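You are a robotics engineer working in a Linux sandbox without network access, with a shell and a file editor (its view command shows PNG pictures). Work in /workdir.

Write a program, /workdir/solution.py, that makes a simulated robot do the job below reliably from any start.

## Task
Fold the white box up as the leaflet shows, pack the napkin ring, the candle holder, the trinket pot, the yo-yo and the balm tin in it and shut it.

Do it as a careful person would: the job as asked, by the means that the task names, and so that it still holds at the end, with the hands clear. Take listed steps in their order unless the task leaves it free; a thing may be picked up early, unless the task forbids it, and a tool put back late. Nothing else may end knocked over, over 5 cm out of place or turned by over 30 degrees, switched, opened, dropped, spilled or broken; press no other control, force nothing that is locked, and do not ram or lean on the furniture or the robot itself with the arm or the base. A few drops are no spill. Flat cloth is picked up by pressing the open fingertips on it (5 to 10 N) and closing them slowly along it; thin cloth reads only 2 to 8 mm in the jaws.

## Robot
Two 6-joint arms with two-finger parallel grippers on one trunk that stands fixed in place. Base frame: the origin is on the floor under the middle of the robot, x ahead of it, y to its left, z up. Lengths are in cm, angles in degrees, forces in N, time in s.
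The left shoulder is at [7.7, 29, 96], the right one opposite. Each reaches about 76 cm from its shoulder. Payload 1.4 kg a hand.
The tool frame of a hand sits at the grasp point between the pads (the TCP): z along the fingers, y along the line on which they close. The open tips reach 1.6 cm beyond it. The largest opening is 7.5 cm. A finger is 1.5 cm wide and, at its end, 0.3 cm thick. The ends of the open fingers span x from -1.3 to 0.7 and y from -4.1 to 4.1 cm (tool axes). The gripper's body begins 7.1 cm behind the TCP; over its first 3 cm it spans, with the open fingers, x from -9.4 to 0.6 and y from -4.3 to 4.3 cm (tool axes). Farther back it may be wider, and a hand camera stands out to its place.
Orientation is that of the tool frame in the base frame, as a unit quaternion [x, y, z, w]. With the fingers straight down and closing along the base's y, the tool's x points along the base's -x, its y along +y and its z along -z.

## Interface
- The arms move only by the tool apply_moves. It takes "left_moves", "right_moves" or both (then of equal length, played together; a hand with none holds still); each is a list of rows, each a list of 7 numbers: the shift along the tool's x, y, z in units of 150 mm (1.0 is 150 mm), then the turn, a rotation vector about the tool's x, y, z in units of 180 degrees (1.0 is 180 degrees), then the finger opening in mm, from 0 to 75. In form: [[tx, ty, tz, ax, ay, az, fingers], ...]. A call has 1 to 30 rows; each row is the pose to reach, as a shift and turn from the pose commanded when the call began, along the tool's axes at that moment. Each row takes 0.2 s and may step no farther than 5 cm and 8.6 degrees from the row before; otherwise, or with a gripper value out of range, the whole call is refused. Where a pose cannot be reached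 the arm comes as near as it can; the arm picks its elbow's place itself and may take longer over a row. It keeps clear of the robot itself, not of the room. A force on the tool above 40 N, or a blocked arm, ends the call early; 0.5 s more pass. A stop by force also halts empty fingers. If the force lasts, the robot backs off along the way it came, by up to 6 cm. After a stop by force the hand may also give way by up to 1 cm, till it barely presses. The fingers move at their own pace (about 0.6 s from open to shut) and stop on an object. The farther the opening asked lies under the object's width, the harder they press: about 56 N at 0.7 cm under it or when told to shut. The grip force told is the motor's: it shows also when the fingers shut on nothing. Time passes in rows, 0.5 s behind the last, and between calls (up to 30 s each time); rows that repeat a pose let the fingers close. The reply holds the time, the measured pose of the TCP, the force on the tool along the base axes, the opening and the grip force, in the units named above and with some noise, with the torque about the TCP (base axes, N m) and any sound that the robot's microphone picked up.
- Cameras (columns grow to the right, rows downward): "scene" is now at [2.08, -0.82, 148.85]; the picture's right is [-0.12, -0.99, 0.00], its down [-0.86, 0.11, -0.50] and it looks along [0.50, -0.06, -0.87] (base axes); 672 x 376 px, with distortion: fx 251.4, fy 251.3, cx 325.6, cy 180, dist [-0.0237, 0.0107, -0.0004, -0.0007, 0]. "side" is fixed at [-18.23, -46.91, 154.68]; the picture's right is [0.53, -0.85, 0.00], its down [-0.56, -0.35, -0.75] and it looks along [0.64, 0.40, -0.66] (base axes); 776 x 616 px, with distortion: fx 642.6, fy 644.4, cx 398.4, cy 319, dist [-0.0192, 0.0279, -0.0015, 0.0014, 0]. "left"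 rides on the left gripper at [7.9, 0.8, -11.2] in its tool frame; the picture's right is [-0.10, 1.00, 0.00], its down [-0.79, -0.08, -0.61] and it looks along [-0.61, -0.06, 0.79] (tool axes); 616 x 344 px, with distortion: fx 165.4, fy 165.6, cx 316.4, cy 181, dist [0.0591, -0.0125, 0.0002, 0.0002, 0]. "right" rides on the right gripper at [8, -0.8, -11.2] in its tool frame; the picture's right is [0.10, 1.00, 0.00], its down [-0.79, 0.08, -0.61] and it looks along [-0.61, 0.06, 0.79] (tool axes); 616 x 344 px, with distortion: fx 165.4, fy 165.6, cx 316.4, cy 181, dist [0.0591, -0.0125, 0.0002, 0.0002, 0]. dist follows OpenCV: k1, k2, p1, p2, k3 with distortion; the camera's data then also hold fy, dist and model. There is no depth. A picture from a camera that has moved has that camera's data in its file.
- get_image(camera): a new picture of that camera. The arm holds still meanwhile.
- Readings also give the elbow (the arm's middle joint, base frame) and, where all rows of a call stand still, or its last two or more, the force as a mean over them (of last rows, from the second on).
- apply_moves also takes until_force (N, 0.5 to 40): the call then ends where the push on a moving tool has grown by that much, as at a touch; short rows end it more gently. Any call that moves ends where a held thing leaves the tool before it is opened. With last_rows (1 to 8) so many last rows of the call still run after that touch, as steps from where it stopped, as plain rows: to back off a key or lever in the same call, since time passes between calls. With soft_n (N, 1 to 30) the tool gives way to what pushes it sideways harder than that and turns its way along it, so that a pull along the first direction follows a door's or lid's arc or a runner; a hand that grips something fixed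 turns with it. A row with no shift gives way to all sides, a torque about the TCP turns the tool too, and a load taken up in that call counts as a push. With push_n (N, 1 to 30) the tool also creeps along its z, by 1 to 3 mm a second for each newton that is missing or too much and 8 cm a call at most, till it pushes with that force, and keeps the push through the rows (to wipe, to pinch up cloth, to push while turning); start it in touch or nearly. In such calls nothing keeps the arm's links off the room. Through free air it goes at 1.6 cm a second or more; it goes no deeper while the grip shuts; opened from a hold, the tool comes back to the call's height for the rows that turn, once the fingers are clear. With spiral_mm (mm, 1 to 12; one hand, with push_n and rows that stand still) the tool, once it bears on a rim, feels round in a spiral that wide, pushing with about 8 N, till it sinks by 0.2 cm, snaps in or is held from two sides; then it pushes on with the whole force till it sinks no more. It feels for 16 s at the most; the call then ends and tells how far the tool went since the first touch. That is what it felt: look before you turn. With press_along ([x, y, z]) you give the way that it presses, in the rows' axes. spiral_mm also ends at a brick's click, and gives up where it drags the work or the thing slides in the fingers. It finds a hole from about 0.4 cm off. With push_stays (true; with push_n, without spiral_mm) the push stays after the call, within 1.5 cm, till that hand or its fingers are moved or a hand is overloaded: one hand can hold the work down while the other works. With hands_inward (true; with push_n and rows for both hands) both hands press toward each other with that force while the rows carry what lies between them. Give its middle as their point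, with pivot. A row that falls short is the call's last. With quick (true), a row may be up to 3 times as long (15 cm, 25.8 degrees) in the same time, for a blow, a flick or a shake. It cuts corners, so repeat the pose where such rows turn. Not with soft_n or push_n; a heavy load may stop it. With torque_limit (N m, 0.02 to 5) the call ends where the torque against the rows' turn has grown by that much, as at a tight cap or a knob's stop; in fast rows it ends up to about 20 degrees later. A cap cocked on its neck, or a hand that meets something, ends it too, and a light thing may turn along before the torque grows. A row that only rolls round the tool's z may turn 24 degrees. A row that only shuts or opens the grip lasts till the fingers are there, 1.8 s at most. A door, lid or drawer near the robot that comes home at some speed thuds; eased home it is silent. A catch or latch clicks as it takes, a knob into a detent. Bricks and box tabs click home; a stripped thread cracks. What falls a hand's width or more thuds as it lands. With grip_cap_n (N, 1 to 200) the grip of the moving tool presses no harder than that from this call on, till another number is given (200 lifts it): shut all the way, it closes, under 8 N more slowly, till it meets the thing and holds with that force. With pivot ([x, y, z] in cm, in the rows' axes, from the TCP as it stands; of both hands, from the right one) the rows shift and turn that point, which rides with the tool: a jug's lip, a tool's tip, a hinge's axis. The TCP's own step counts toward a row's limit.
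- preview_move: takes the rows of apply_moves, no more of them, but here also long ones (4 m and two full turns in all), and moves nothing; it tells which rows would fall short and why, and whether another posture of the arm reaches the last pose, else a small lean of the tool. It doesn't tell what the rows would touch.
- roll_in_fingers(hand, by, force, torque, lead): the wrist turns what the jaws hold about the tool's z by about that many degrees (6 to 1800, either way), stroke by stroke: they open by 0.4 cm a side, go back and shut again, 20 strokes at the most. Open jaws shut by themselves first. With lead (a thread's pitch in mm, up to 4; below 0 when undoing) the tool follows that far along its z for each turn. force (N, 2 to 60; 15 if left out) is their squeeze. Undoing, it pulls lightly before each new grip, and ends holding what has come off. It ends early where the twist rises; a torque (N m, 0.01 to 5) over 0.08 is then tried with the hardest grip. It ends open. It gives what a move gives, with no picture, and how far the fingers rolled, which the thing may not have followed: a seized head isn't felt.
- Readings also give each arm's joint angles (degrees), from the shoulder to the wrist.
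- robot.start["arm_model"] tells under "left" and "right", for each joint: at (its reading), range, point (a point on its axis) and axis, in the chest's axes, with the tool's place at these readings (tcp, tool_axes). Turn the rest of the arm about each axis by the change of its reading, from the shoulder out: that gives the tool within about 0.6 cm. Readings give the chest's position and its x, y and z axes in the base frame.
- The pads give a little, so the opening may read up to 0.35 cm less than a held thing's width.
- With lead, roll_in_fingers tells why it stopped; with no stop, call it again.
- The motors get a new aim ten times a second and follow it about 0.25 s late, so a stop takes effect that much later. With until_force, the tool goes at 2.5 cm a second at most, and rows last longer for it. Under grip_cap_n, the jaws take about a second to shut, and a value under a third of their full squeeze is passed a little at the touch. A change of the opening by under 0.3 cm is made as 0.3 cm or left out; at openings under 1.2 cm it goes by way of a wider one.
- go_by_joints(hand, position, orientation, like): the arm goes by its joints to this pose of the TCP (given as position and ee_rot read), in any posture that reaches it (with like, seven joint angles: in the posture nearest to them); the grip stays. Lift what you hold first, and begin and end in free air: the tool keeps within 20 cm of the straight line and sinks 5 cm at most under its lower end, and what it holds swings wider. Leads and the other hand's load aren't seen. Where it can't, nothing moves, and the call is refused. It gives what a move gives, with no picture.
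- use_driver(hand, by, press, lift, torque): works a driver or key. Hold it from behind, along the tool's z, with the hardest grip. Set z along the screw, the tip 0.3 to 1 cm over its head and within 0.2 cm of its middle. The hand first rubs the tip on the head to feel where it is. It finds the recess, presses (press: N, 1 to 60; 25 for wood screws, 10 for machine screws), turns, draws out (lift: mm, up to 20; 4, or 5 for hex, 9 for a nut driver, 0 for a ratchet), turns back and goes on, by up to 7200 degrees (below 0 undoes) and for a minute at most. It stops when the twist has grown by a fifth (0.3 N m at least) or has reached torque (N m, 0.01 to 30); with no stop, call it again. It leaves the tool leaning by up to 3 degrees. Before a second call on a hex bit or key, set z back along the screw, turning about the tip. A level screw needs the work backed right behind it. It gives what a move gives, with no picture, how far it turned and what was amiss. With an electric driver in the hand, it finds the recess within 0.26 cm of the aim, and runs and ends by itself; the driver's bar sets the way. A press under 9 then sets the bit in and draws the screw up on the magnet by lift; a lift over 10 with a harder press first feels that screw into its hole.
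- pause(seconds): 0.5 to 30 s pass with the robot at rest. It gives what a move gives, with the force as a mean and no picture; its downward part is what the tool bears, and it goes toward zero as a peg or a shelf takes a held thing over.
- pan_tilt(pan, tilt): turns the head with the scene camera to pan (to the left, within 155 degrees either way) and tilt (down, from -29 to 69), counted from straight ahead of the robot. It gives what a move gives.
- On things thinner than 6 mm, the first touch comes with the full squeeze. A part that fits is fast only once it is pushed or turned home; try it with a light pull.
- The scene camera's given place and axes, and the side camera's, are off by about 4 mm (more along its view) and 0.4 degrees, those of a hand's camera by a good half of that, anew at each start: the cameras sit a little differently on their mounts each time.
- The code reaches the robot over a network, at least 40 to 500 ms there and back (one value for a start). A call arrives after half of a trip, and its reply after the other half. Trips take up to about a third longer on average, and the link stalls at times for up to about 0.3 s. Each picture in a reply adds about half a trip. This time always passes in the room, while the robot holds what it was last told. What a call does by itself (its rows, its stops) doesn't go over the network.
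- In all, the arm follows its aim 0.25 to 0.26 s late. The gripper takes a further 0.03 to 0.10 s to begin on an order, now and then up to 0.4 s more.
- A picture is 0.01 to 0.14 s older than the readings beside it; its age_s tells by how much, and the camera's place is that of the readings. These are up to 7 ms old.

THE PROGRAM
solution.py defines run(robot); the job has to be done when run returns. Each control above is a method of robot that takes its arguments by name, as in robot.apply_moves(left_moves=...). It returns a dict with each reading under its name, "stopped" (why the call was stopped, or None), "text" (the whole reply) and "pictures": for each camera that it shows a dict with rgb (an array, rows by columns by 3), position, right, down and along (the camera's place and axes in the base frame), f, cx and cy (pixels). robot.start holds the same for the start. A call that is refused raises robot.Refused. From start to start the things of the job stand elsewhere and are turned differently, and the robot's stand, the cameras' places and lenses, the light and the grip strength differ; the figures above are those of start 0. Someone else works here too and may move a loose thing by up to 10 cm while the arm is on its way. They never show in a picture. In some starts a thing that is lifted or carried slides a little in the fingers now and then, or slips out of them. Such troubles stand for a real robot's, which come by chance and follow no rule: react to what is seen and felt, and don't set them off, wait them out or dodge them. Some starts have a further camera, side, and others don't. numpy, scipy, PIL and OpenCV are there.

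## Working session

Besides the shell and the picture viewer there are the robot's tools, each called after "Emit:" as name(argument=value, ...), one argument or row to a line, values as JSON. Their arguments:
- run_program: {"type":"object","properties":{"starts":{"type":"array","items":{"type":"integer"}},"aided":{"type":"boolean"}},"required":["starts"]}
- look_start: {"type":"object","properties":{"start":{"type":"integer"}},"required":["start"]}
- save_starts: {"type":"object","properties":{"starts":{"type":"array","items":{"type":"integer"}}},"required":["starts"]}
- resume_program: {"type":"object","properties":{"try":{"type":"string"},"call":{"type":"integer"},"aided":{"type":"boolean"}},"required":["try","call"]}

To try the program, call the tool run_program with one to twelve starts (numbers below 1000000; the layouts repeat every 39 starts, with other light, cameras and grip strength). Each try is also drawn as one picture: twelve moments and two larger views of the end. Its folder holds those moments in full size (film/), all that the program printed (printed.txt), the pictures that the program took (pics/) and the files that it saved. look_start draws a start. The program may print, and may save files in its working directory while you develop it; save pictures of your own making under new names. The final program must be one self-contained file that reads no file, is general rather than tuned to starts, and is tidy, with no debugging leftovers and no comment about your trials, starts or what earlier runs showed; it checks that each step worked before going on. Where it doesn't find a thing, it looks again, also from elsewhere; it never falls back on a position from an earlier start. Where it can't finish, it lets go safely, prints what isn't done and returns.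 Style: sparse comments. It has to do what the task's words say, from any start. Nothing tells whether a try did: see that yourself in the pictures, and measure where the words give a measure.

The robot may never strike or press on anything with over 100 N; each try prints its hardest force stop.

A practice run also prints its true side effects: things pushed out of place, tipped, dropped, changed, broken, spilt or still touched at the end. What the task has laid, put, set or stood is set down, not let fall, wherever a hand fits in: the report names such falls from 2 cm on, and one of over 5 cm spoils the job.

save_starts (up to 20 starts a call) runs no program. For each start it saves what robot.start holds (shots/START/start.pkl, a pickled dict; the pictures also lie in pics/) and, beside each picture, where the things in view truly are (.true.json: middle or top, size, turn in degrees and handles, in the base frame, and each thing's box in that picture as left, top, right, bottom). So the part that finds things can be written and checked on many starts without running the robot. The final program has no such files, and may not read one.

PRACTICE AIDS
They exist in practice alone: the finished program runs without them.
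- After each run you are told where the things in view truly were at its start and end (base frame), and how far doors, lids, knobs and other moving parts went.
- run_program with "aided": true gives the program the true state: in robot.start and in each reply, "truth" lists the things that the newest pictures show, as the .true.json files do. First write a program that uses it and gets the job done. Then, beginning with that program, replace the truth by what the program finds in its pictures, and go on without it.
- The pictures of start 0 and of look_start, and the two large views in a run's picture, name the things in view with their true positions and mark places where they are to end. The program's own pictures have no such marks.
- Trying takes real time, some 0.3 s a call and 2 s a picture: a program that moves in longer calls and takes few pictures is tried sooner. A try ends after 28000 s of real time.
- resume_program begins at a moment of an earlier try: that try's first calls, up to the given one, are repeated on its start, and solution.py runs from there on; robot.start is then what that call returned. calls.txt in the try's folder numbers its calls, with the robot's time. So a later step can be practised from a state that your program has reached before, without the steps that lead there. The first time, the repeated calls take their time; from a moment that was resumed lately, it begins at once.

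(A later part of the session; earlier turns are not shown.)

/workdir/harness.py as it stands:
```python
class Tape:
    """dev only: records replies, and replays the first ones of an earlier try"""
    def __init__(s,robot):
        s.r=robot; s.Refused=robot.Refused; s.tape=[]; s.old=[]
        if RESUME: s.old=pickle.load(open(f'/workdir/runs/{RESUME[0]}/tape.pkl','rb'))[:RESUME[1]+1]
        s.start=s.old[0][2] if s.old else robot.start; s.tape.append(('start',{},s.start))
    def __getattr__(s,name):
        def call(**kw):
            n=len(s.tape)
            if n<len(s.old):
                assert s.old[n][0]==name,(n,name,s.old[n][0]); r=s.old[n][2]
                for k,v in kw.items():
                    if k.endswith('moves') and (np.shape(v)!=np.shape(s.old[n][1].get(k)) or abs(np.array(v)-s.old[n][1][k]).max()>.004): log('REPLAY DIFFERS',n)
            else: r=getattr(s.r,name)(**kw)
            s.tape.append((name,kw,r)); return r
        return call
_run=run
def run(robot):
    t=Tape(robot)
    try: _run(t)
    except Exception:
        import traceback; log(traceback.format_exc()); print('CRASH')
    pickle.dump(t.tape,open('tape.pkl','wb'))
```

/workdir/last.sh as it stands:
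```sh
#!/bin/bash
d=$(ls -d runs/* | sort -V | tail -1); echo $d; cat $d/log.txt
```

```bash
cd /workdir; ./last.sh | sed -n '/^under/,$p' | grep -v "shut roll\|^==" | cut -c1-220;  ./last.sh | grep -c DIFFERS
```

```text
under [38.9 -1.4] -1.0 0 bk 15.9 ld 3.2 fp 54.0 wL 92.6 wR 93.7 lidc [-0.12 18.3   7.2 ] L [-0.14 21.19  8.62] [-0.6, 0.5, -1.5] R [-0.9   0.31  2.49] [-1.7, -1.9, 14.0]
b [38.9 -1.4] -1.0 0 bk 70.4 ld 8.6 fp 54.0 wL 92.5 wR 93.7 lidc [-0.09 11.1  12.2 ] L [-0.25 10.99 10.34] [4.5, 2.7, -3.0] R [-0.9   0.34  2.47] [-2.5, -1.8, 13.6]
c [38.9 -1.4] -1.0 0 bk 90.5 ld 11.5 fp 54.0 wL 92.5 wR 93.7 lidc [-0.01  6.4  12.5 ] L [-0.41  7.28  9.15] [2.1, 3.4, -1.8] R [-0.88  0.35  2.47] [-0.2, -1.1, 14.1]
back [38.9 -1.4] -1.0 0 bk 57.7 ld 2.2 fp 54.0 wL 92.5 wR 93.7 lidc [-0.05 14.4  10.9 ] L [ 0.08 13.2   7.83] [-4.1, -1.0, 1.5] R [-0.87  0.35  2.48] [-0.9, -0.6, 13.8]
stop [38.9 -1.4] -1.0 0 bk 57.7 ld 2.2 fp 54.0 wL 92.5 wR 93.7 lidc [-0.05 14.4  10.9 ] L [-0.01 13.21  7.91] [-2.5, -0.4, 1.0] R [-0.3  -8.26  4.4 ] [3.4, -1.1, -3.5]
(85, 25, 60, 1.5) [38.8 -1.3] 0.0 0 bk 90.5 ld 16.5 fp 54.0 wL 92.5 wR 93.7 lidc [ 0.   5.7 12.3] L [0.08 7.13 9.01] [-1.1, 3.2, 0.4] R [-0.27 -8.21  4.41] [-1.2, -2.5, -1.0]
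(90, 42, 56, 4.5) [38.8 -1.5] 0.0 0 bk 90.8 ld 31.7 fp 54.0 wL 92.5 wR 93.7 lidc [ 0.   3.8 11.5] L [-0.36  6.17  7.8 ] [-1.1, 9.9, 12.5] R [-0.19 -8.17  4.27] [2.0, -4.3, -2.2]
(90, 55, 47, 5.6) [38.8 -1.6] 0.0 0 bk 90.7 ld 75.0 fp 53.9 wL 92.5 wR 93.7 lidc [0.  0.7 7.1] L [-0.3   5.33  7.67] [0.4, 8.5, 14.1] R [-0.17 -8.11  4.22] [1.9, -4.0, -1.7]
straddle [38.8 -1.6] 0.0 0 bk 90.7 ld 75.1 fp 53.7 wL 92.5 wR 93.7 lidc [0.  0.6 7.1] L [-0.3   4.83  7.11] [-0.6, 7.5, 18.7] R [-0.14 -8.12  4.18] [1.7, -3.9, -2.2]
at flap [38.8 -1.7] 0.0 0 bk 90.7 ld 84.6 fp 45.6 wL 92.5 wR 93.7 lidc [0.  0.5 5.9] L [-0.28  4.94  6.98] [0.6, 2.8, 18.1] R [-0.37 -8.89  8.45] [0.8, -0.8, 2.3]
e14 f54 [38.8 -1.8] 0.0 0 bk 90.7 ld 84.7 fp 44.9 wL 92.5 wR 93.7 lidc [0.  0.5 5.8] L [-0.3   4.73  6.59] [-1.2, 3.5, 21.3] R [-0.16 -8.46  7.74] [-0.3, -1.2, 2.9]
e14 f75 [38.8 -1.8] 0.0 0 bk 90.7 ld 84.7 fp 44.9 wL 92.5 wR 93.7 lidc [0.  0.4 5.8] L [-0.3   4.59  6.58] [0.5, 7.1, 22.6] R [-0.21 -7.75  6.97] [0.8, -0.6, -0.2]
e14 f92 [38.8 -1.9] 0.0 0 bk 90.7 ld 84.6 fp 44.9 wL 92.5 wR 93.7 lidc [0.  0.4 5.8] L [-0.33  4.51  6.65] [-0.6, 7.8, 21.6] R [-0.25 -6.7   6.85] [-3.1, 0.5, 1.6]
e14 f106 [38.8 -2. ] 0.0 0 bk 90.8 ld 84.6 fp 44.9 wL 92.5 wR 93.7 lidc [0.  0.4 5.8] L [-0.39  4.42  6.73] [-1.3, 10.1, 19.3] R [-0.37 -5.87  6.81] [1.8, -1.6, -0.2]
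e18 f106 [38.6 -2.7] 0.0 0 bk 90.7 ld 84.7 fp 44.8 wL 92.5 wR 93.7 lidc [0.  0.4 5.8] L [-0.24  4.66  7.  ] [1.4, 4.9, 12.5] R [-0.07 -5.19  7.73] [0.0, -0.1, -2.4]
e13 f106 [38.5 -3.6] -1.0 0 bk 90.7 ld 84.7 fp 44.7 wL 92.5 wR 93.7 lidc [-0.01  0.5   5.8 ] L [-0.3   4.55  6.8 ] [3.3, 5.8, 16.5] R [-0.2  -4.94  6.89] [-0.1, 1.4, 2.7]
let go [38.5 -3.6] -1.0 0 bk 90.6 ld 84.8 fp 44.5 wL 92.5 wR 93.7 lidc [-0.01  0.4   5.8 ] L [-0.29  4.82  6.58] [3.3, 0.3, 20.6] R [-0.25 -8.39  7.3 ] [3.3, 0.9, -2.9]
down [38.5 -3.7] -1.0 0 bk 90.6 ld 84.9 fp 44.0 wL 92.5 wR 92.3 lidc [-0.01  0.5   5.8 ] L [-0.5   4.79  5.63] [1.4, 1.7, 27.4] R [  0.07 -10.86  11.25] [1.8, 1.5, -2.7]
pressed [38.5 -3.7] -1.0 0 bk 89.1 ld 90.5 fp -30.4 wL 92.5 wR 92.3 lidc [-0.01  0.6   5.3 ] L [-0.51  4.92  5.55] [1.0, 1.7, 27.6] R [-0.34 -5.57  5.27] [-0.5, 0.6, 10.2]
L off [38.5 -3.7] -1.0 0 bk 88.7 ld 92.5 fp -33.2 wL 92.4 wR 92.3 lidc [-0.01  0.7   5.2 ] L [-0.1  15.92 13.49] [2.3, -1.4, -1.2] R [-0.26 -5.52  5.19] [-1.0, 0.7, 9.4]
R off [38.5 -3.8] 0.0 0 bk 49.7 ld 53.9 fp -1.6 wL 92.3 wR 92.3 lidc [ 0.1  9.4 11.2] L [-0.04 16.02 13.61] [2.2, -1.3, -1.9] R [  0.4  -15.11  13.98] [-0.2, -0.4, -2.6]
3s [38.5 -3.8] 0.0 0 bk 49.7 ld 53.9 fp -1.6 wL 92.3 wR 92.3 lidc [ 0.1  9.4 11.2] L [-0.04 16.01 13.63] [3.0, -0.3, -1.0] R [  0.02 -15.15  14.07] [1.4, 0.0, -2.4]
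13s [38.5 -3.8] 0.0 0 bk 49.7 ld 53.9 fp -1.6 wL 92.3 wR 92.3 lidc [ 0.1  9.4 11.2] L [-0.04 16.02 13.69] [1.3, -0.5, -0.3] R [  0.07 -15.13  14.15] [1.3, -0.5, -0.4]
0
```

```bash
cd /workdir && ls
```

```text
an1.py
an10.py
an11.py
an12.py
an2.py
an3.py
an4.py
an5.py
an6.py
an7.py
an8.py
an9.py
arm.py
bot.py
bound.pkl
box.py
cal.pkl
cals.py
cam.py
col.py
crop.py
dry.py
e1.py
e10.py
e11.py
e12.py
e13.py
e2.py
e20.py
e21.py
e22.py
e23.py
e24.py
e25.py
e26.py
e3.py
e4.py
e5.py
e6.py
e7.py
e8.py
e9.py
flatfit.py
harness.py
kin.py
last.sh
lay.py
lib0.py
mk.sh
model.py
mont.py
pics
prim.py
runs
s1.py
s2.py
shots
solution.py
start0
tp.py
tr.py
v
```

```bash
cd /workdir && cat e26.py && cat prim.py && cat mk.sh last.sh
```

```text
BACK=6
def wings(b):
    L,R=b.L,b.R; bx=b.box
    b.step('up'); L.go(bx.at(0,20,9),bx.B@down(45))
    drag(b,L,(38.5,-1.5),at=(0,18),g=70,R0=down(90))
    L.go(bx.at(0,20,9)); L.go(bx.at(0,28,9),bx.B@down(0)); pry(b,L,'flap'); L.go(bx.at(0,22,9),bx.B@down(-90))
    pry(b,L,'wingR'); pry(b,L,'wingL'); L.go(bx.at(-11,28,8),bx.B@lean(-85,30))
    hold(b,R,bx.at(3,17),bx.B@lean(72,29),via=[(bx.at(0,0,12),bx.B@lean(66,35))],P=22)
    W=dict(M=.42,r=3.2,end=174)
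    sweep(b,L,'wingL',-2,lambda t:bx.B@rot(Y,-np.interp(t,[25,60],[6,18]))@lean(-90,30),**W)
    L.go(bx.at(-6,30,9)); L.go(bx.at(11,28,8),bx.B@lean(-90,30)); unhold(b,R)
    hold(b,R,bx.at(-4,16.5),bx.B@lean(84,31),P=22)
    sweep(b,L,'wingR',2,lambda t:bx.B@rot(Y,np.interp(t,[25,40,70],[3,10,18]))@lean(-90,32),**W)
    if min(bx.a['wingL'],bx.a['wingR'])<84 and not DRYRUN: raise RuntimeError('wings')
    L.go(bx.at(5,32,9)); L.go(bx.at(0,34,8),bx.B@lean(0,20))
    sweep(b,L,'flap',0,lambda t:bx.B@rot(X,-18)@lean(0,20),M=.42,r=3.2,end=100)

def chain(bx,back,lid,r,off=.2): return bx.on('lid',0,13.02+r,-off,back=back,lid=lid)
def close(b):
    L,R=b.L,b.R; bx=b.box; H=lambda t:bx.B@rot(X,t)@down(0)
    def say(t): b.sync(say=False); log(t,bx.c[:2],bx.yaw,b.T['white box']['tilt'],*[f'{n[0]}{n[-1]} {bx.a[n]}' for n in('back','lid','flap','wingL','wingR')],'lidc',bx.B.T@(b.T.get('lid',{'centre':bx.c})['centre']-bx.c),'L',bx.B.T@(L.pose()[0]-bx.c),b.last['left_wrist_force'],'R',bx.B.T@(R.pose()[0]-bx.c),b.last['right_wrist_force'])
    def dry(**a):
        if DRYRUN: bx.a.update(a)
    L.go(bx.at(0,36,10),H(-37)); unhold(b,R,(bx.at(0,0,11),bx.B@lean(85,40)))
    hold(b,R,bx.at(0,.3,2.4),bx.B@lean(88,42),P=18)
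    b.step('raise','flap','lid','back')
    f=bx.a['flap']
    def pinch(back,lid,bend=0,d=2.4): return bx.on('flap',0,27.8+d,0,back=back,lid=lid,flap=f-bend),bx.B@rot(X,back+lid+f-bend-90)@lean(0,25)
    L.path([pinch(0,0,0,8),pinch(0,0,0,5.5)],g=25,hold=2,grip_cap_n=10); L.correct(.6); L.path([pinch(0,0)],step=.8); L.path([pinch(0,0,0,2.38)],g=0,hold=6); say('pinched'); log(b.last['left_width'],b.last['left_finger_force'])
    L.path([pinch(42*k,28*k,8*k) for k in np.arange(.1,1.01,.1)],step=1.2,turn=4,hold=2); say('lifted')
    L.path([pinch(42*k,28*k,8*k) for k in np.arange(.9,.45,-.1)],step=1.5,turn=5); L.go(g=30,hold=3); L.path([pinch(20,13,0,7)]); say('left it'); L.trim*=0; dry(back=12,lid=8); b.pic('side')
    L.path([(bx.at(0,34,10),H(-30)),(bx.at(0,33,3),H(-55))],g=0,grip_cap_n=200); L.path([(bx.at(0,25,2),H(-57)),(bx.at(0,23,6),H(-64)),(bx.at(0,21,9),H(-68))],step=1.2,hold=1); say('under')
    L.path([(bx.at(0,15,12),H(-68)),(bx.at(0,11,10.5),H(-65))],step=1.2,hold=1,F=bx.B@[0,-3,0]); say('b'); b.pic('side'); b.pic('left')
    L.path([(chain(bx,66,29,4.5),H(-62)),(chain(bx,80,32,4.5),H(-60))],step=.6,hold=2,F=bx.B@[0,-5,-1]); say('c')
    L.path([(chain(bx,50,18,4.5),H(-65))],step=1,hold=1,F=[0,0,0]); say('back'); dry(back=50,lid=18)
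    unhold(b,R,(bx.at(0,-13,10),H(40)))
    b.step('stop','front'); R.path([(bx.at(0,-10.5,4.2),H(55))],hold=2); R.correct(.6); R.path([(bx.at(0,-8.3,4.2),H(55))],step=.6,hold=1); say('stop')
    b.step('over','flap','lid','back','front')
    def two(back,lid,t,w,r=4.8):
        G=H(-t); return chain(bx,back,lid,r)+G[:,1]*w/2,G,w*10
    def straddle(e,r=4.8,z=4.2):
        U=chain(bx,90,90-e,r); P=bx.at(0,8.1,z); d=bx.B.T@(U-P); return (U+P)/2,H(-np.degrees(np.arctan2(d[2],-d[1]))),10*np.linalg.norm(d)
    for v,F in (((85,25,60,1.5),(0,-3,-1)),((90,42,56,4.5),(0,-3,-3)),((90,55,47,5.6),(0,-4,-4))):
        b.play({L:L.plan([two(*v)],step=.6,turn=3,hold=2,F=bx.B@F),R:R.plan([],hold=2,F=bx.B@[0,3,0])}); say(v); dry(back=v[0],lid=v[1])
    L.path([straddle(30),straddle(23)],step=.5,turn=3,hold=2,F=bx.B@[0,-4,-6]); say('straddle'); dry(back=90,lid=67); b.pic('side'); b.pic('right')
    b.step('tuck','flap','lid','back'); d=2.5
    def on(e,f,off=.3): return bx.on('flap',0,27.8+d,-off,back=90,lid=90-e,flap=f)
    e=23 if DRYRUN else np.degrees(np.arcsin((b.T['lid']['centre'][2]-79.27)/7.39))
    if e>35: b.save(); return
    f=bx.a['flap']
    b.play({L:L.plan([],hold=2,F=bx.B@[0,-2,-6]),R:R.plan([(bx.at(0,-13,6),H(55)),(bx.at(0,-12,12),H(55)),(on(e,f,1.2),H(55))],hold=2,F=[0,0,0])}); R.correct(.5); say('at flap')
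    def push(e,f):
        n=min(.72*(f-f0),.72*(.43*f+5.7))/d; F=n*np.array([0,np.cos(np.radians(e)),-np.sin(np.radians(e))*.7])
        b.play({L:L.plan([straddle(e)],step=.3,turn=2,hold=3,F=bx.B@[0,-F[1],-6]),R:R.plan([(on(e,f),H(55))],step=.3,hold=3,F=bx.B@F)}); say(f'e{e:.0f} f{f:.0f}')
    f0=f
    for f in (f0,75,92,106): push(e,f)
    for e in (18,13): push(e,106)
    dry(lid=77,flap=100); b.pic('side'); b.pic('right')
    b.play({L:L.plan([],hold=4,F=bx.B@[0,-2,-9]),R:R.plan([(on(13,90,1.5)+Z*.5,H(55))],step=.3,hold=2,F=[0,0,0])}); say('let go')
    R.path([(bx.at(0,-11,11),H(45))]); L.path([straddle(0)],step=.3,turn=2,hold=3,F=bx.B@[0,-2,-14]); say('down'); dry(lid=90,flap=90)
    b.step('press','flap','lid','back','front','rim','inner')
    R.path([(bx.at(0,-5.5,10),H(30)),(bx.at(0,-5.5,5.5),H(30))],step=1); R.go(F=[0,0,-15],hold=4); say('pressed')
    L.go(F=[0,0,0],hold=1); L.path([(L.aim[0]+bx.B@[0,2,3],L.aim[1]),(bx.at(0,16,14),H(-20))]); say('L off')
    R.go(F=[0,0,0],hold=2); R.path([(bx.at(0,-5.5,9),H(30))],step=.5); R.go(bx.at(0,-15,14)); say('R off'); b.wait(3); say('3s'); b.wait(10); say('13s')
def run(robot):
    b=Bot(robot,CAL[28]); b.box.a.update(front=90,rim=81,inner=98,sideL=89,sideR=90,fearL=90,fearR=90,bearL=88,bearR=89); wings(b)
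    if DRYRUN: b.box.a['flap']=53
    close(b); b.pic('side'); b.save()
DRYRUN='DRY' in globals(); BACK=0
def lean(az,tilt,spin=0.):
    """fingers pointing toward azimuth az, tilt from vertical; camera on the low side for spin 0"""
    return rot(Z,az)@rot(Y,-tilt)@down(spin)
def drag(b,L,goal,yaw=0,at=(0,0),R0=None,g=70):
    b.step('drag'); bx=b.box; c=bx.at(*at); R0=bx.B@(down(0) if R0 is None else R0); L.at=TIP
    L.path([(c+Z*8,R0),(c+Z*1.2,R0)],g=g,hold=1); L.path([(c+Z*.3,R0)],step=.4); L.go(F=[0,0,-8],hold=3)
    for k in range(4):
        b.sync(say=False); D=rot(Z,yaw-bx.yaw); d=np.r_[goal,74]-bx.c
        if np.linalg.norm(d)<.4 and angle(D,np.eye(3))<1.5: break
        L.path([(np.r_[goal,74]+D@(L.aim[0]-bx.c),D@L.aim[1])],step=1,turn=3,hold=2)
        if DRYRUN: bx.c[:2]=goal; bx.yaw=yaw
    p,R=L.pose(); L.path([(p,R),(p+Z*8,R)],F=[0,0,0]); b.sync('dragged')
# panel: place along the crease, length, side of the jaws
FOLD={'sideL':((-7.65,0),5.12,-1),'sideR':((7.65,0),5.12,1),'inner':((0,-13.69),5.06,-1),'wingL':((-7.2,20.5),4.3,-1),'wingR':((7.2,20.5),4.3,1),'flap':((0,27.8),4.25,1)}
class Jaws:
    """inner finger stands on the parent panel, d inside the crease; the hand rolls about its tip"""
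    def __init__(s,b,A,n,d,flip=None):
        at,s.length,s.flip=FOLD[n]; s.flip=flip or s.flip; s.b,s.A,s.n=b,A,n
        s.out=b.box.B@np.cross(Z,PANELS[n][2]); s.ax=np.cross(s.out,Z); s.R0=frame(-Z,s.out*s.flip); s.crease=b.box.at(*at,.3); s.piv=s.crease-s.out*d
    def pose(s,th,w,dz=0):
        A=rot(s.ax,th); return s.piv+Z*dz+A@s.out*w/2,A@s.R0
    def land(s,w,P,seat=-2,up=7,**kw):
        A=s.A; A.at=TIP; A.path([s.pose(seat,w,up),s.pose(seat,w,1)],g=w*10,hold=2,**kw)
        A.trim=A.trim+.6*(A.q-A.read())*[1,1,1,0,0,0]
        A.path([s.pose(seat,w)],step=.4); A.at=TIP-s.flip*Y*w/2; A.go(F=[0,0,-P],hold=3)
    def line(s,t=''):
        b=s.b; h=s.A.h; w=b.last[h+'_width']; p,R=s.A.pose(); u=R[:,1]*s.flip; i=p-u*w/2; b.sync(say=False); cr=b.box.at(*FOLD[s.n][0])
        log(f"  {t} roll {np.degrees(np.arcsin(u[2])):.0f} > {b.now(s.n)} d {(cr-i)@s.out:.2f} zi {i[2]-74:.2f} w {w} N {b.last[h+'_finger_force']} F {b.last[h+'_wrist_force']}")
    def leave(s,th,up=7,w=7.5):
        A=s.A; A.go(g=w*10,F=[0,0,0],hold=3); A.at=TIP; A.path([s.pose(th*.7,w,2.5),s.pose(0,w,up)]); A.trim*=0
def pry(b,A,n,flip=None,d=.15,P=26,cap=12):
    b.step('pry '+n,n,'fear'+n[-1],'bear'+n[-1])
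    for k in range(5):
        J=Jaws(b,A,n,d,flip); w=J.length+d; J.land(w+.9,P,-3.5,grip_cap_n=cap)
        A.path([J.pose(-3.5,w)],g=0,hold=8); J.line('shut')
        if not DRYRUN: w=b.last[A.h+'_width']
        A.at=TIP-J.flip*Y*w/2
        for th in (15,30,44):
            A.path([J.pose(th,w)],turn=2.5,hold=1)
            if b.last[A.h+'_width']<J.length-1.2 and not DRYRUN: break
        J.leave(th); b.sync(f'pried {th}',A.h,**{n:22})
        if b.box.a[n]>15: return
def hold(b,A,p,R,g=0,P=25,via=()):
    b.step('hold'); A.at=TIP
    A.path([*via,(p+Z*9-BACK*R[:,2]*[1,1,0],R),(p+Z*1.2,R)],g=g,hold=1,grip_cap_n=200); A.path([(p+Z*.3,R)],step=.4); A.go(F=[0,0,-P],hold=3); A.show('holds',b.box.c)
def unhold(b,A,*way):
    b.step('unhold'); p,R=A.aim; A.go(F=[0,0,0],hold=1); A.path([(p+Z*8-BACK*R[:,2]*[1,1,0],R),*way])
def sweep(b,A,n,along,Rof,M=.7,r=4.1,end=165,most=30):
    b.step('sweep '+n,n,'fear'+n[-1],'bear'+n[-1]); bx=b.box
    at,l,_=FOLD[n]; out=bx.B@np.cross(Z,PANELS[n][2]); cr=bx.at(*at,.15)+np.cross(Z,out)*along; t0=bx.a[n]; r=max(r,l+.4-l*np.sin(np.radians(t0)))
    def tip(t):
        c,s=np.cos(np.radians(t)),np.sin(np.radians(t))
        if t<=90: return cr+out*(l*c+.45)+Z*(l*s-l+r)
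        v=r-.3*min(1,(t-90)/20); return cr+out*(v*c+.45*s)+Z*(v*s-.45*c)
    def reached():
        p=A.pose()[0]-cr-.02*A.F; x,z=p@out,p[2]
        return np.degrees(max(np.arccos(np.clip((x-.45)/l,-1,1)),(np.arctan2(z,x)+1)%(2*np.pi)-1+np.arcsin(.45/max(1,np.hypot(x,z)))))
    def load(t):
        c,s=np.cos(np.radians(t)),np.sin(np.radians(t)); lever=np.interp(t,[75,95],[l*(s+.15*c),r])
        return max(np.interp(t-t0,[0,25],[4,8]),2.5+M*(.43*t+5.7)/lever),(-out if t<90 else Z*c-out*s),lever
    p=tip(t0)+out*1.4; A.at=TIP
    A.path([(p+Z*8,Rof(t0)),(p+Z*.8,Rof(t0))],g=0,hold=2,grip_cap_n=200); A.trim=A.trim+.6*(A.q-A.read())*[1,1,1,0,0,0]
    A.path([(p,Rof(t0))],step=.6,hold=1); up=np.clip(p[2]-A.pose()[0][2],-.5,.5)*.7; t=a=t0; extra=0
    A.path([(tip(t0)+Z*up,Rof(t0))],step=.5,F=-out*2)
    for k in range(30):
        a=min(max(a+13,t+5),max(a+4,t+25),end); f,d,lever=load(a)
        A.path([(tip(a)+Z*up,Rof(a))],step=.35,turn=3,F=(f+extra)*d,hold=1); t=a if DRYRUN else reached(); b.sync(say=False)
        e=A.pose()[0]-tip(a); log(f"  {a:.0f} est {t:.0f} > {bx.a[n]} f {f:.1f}+{extra:.1f} lag {e@out:.2f} dz {e[2]:.2f} k {1/give(A,d):.1f} F",b.last[A.h+'_wrist_force'],bx.c[:2],bx.yaw)
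        if t>end-3 or f+extra>=most: break
        if a<105: up=np.clip(up-.5*e[2],-.8,.8)
        if a-t>12 or a==end: extra+=1.5 if a<140 else 5
        if t-a>8: extra=max(-3,extra-1.5)
    A.path([(tip(v),Rof(v)) for v in np.arange(a-8,min(95,end*.55),-8)]+[(tip(min(95,end*.55))+out*.6+Z*4,Rof(min(95,end*.55)))],F=[0,0,0]); A.trim*=0; b.sync('swept',**{n:.57*(end-10),**({'fear'+n[-1]:-40,'bear'+n[-1]:-40} if 'side' in n else {})})
def ear(b,A,n,H,r=4.4,gap=1.6,lead=.7):
    b.step('ear '+n,n,'side'+n[-1]); bx=b.box; sx=1 if n[-1]=='R' else -1; sy=1 if n[0]=='b' else -1; A.at=TIP
    def pose(a,up=0):
        c,s=np.cos(np.radians(a)),np.sin(np.radians(a)); p=np.array([sx*7.65,sy*7.57])+r*np.array([-sx*s,sy*c])+np.array([sx*c*np.interp(a,[90,120],[1,.2]),sy*s*lead])
        w=np.clip(9.6-sx*p[0],0,7.5); u=H(a)[:,1]*np.sign(H(a)[0,1])*sx
        return bx.at(*p,np.interp(a,[-60,30,115,140],[1.1,1.1,3.3,3.5])+up)+u*w/2,H(a),w*10
    def force(a): return -bx.B@[sx*np.cos(np.radians(a)),sy*np.sin(np.radians(a)),0]*np.interp(a,[0,140],[1,3])
    a=min(bx.a[n],0)-22; p=pose(a)[0]
    A.path([(bx.at(sx*8,sy*15,9),H(a),0),(p+bx.B@[0,sy*3,4],H(a),0),pose(a)],hold=1,grip_cap_n=200)
    for e in (40,100,140):
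        A.path([pose(t) for t in np.linspace(a,e,int((e-a)/8)+2)[1:]],F=force(e),hold=1); a=e; b.sync(say=False); log(f"  {e} > {bx.a[n]} side {bx.a['side'+n[-1]]}",b.last[A.h+'_wrist_force'])
    p=lambda w,o=8.1,z=3.3:(bx.at(sx*(o-w/2),sy*(7.57-3.8),z),H(160),w*10)
    A.path([p(w) for w in (4,3.3,2.7,2.1,gap)],F=[0,0,0],hold=3); b.sync(say=False); log(f"  pinch > {bx.a[n]} side {bx.a['side'+n[-1]]}",b.last[A.h+'_wrist_force'],b.last[A.h+'_width'],b.last[A.h+'_finger_force'])
    A.path([p(2.5,7.8),p(3.5,7.6),p(4.5,7.5),p(5.5,7.5,3.8),p(6,7.5,4.5),p(6,7.5,5.5),p(6,7.5,7.5)]); b.sync('ear',**{n:88})
def front(b,A,B,x=-2.3):
    b.step('front','front','rim','inner','fearL','fearR'); bx=b.box; A.at=TIP; A.trim*=0
    def tip(al,be,r):
        R,t=bx.frames(front=al,rim=be*.5,inner=be*.5)['inner']; return t+R@[x,-13.69-r,-.2]
    def H(t): return bx.B@rot(X,t)@lean(0,40)
    def pose(al,be,r,t,w): return tip(al,be,r)-H(t)[:,1]*(w/2+.25*np.clip((110-be)/40,0,1)),H(t),w*10
    def say(t): b.sync(say=False); log(t,*[f'{n} {bx.a[n]}' for n in('front','rim','inner','sideL','sideR','fearL','fearR')],'w',b.last[A.h+'_width'],b.last[A.h+'_finger_force'],b.last[A.h+'_wrist_force'],bx.B.T@(A.pose()[0]-bx.c),b.last[B.h+'_wrist_force'])
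    p=bx.at(x,-20.3,.6); A.path([(p+Z*7,H(30)),(p+Z*.7,H(30))],g=0,hold=2,grip_cap_n=200); A.correct(.6)
    A.path([(p,H(30)),(bx.at(x,-18.2,.7),H(30))],step=.7); a=np.array([0,20.,4.2,30,0])
    for e in ((20,35,3.8,30,0),(50,45,3.4,32,2),(80,50,3.2,35,5),(90,85,3.4,35,6.2),(90,110,3.6,25,5.2),(90,135,3.6,12,3.7)):
        A.path([pose(*v) for v in np.linspace(a,e,6)[1:]],hold=2,grip_cap_n=12); a=np.array(e); say(e)
    A.path([(bx.at(x,-6.6,2.8),H(5),37),(bx.at(x,-7.1,2.7),H(2),0),(bx.at(x,-7.6,2.6),H(0),0)],step=.2,hold=6); say('shut'); bx.a.update(front=90,rim=69,inner=111)
    A.go(bx.at(x,-7.4,2.5),g=14,hold=5,grip_cap_n=200); say('14')
    b.step('seat','front','rim','inner','fearL','fearR'); G=bx.B@lean(-90,4); B.go(F=[0,0,0],hold=1)
    B.path([(bx.at(1,3.7,8),B.aim[1]),(bx.at(5.6,2,9),G),(bx.at(5.6,-7.35,7),G)],hold=2); B.correct()
    B.go(bx.at(5.6,-7.35,5.6),step=.3); say('on')
    B.go(F=[0,0,-26],hold=4); say('press')
    for g in (8.5,8,7.5):
        B.go(F=[0,0,-3],hold=2); A.go(bx.at(x,-7.5,1.5),g=14,hold=3); say('low')
        A.go(bx.at(x,-7.7,1.4),g=g,hold=5); say(f'g{g}')
        B.go(F=[0,0,-26],hold=4); say('press')
        if 'click' in str(b.last.get('heard')): break
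    B.go(F=[0,0,0],hold=1); B.path([(bx.at(5.6,-7.35,7.5),G),(bx.at(5,4,11),G)]); say('off')
    A.go(g=35,hold=4); A.go(A.aim[0]+Z*7,F=[0,0,0]); say('open'); b.pic('side')
#!/bin/bash
# mk.sh exp.py [try call]
cat kin.py box.py arm.py cals.py prim.py $1 > solution.py
if [ -n "$2" ]; then echo "RESUME=('$2',$3)" >> solution.py; else echo "RESUME=None" >> solution.py; fi
cat harness.py >> solution.py
#!/bin/bash
d=$(ls -d runs/* | sort -V | tail -1); echo $d; cat $d/log.txt
```

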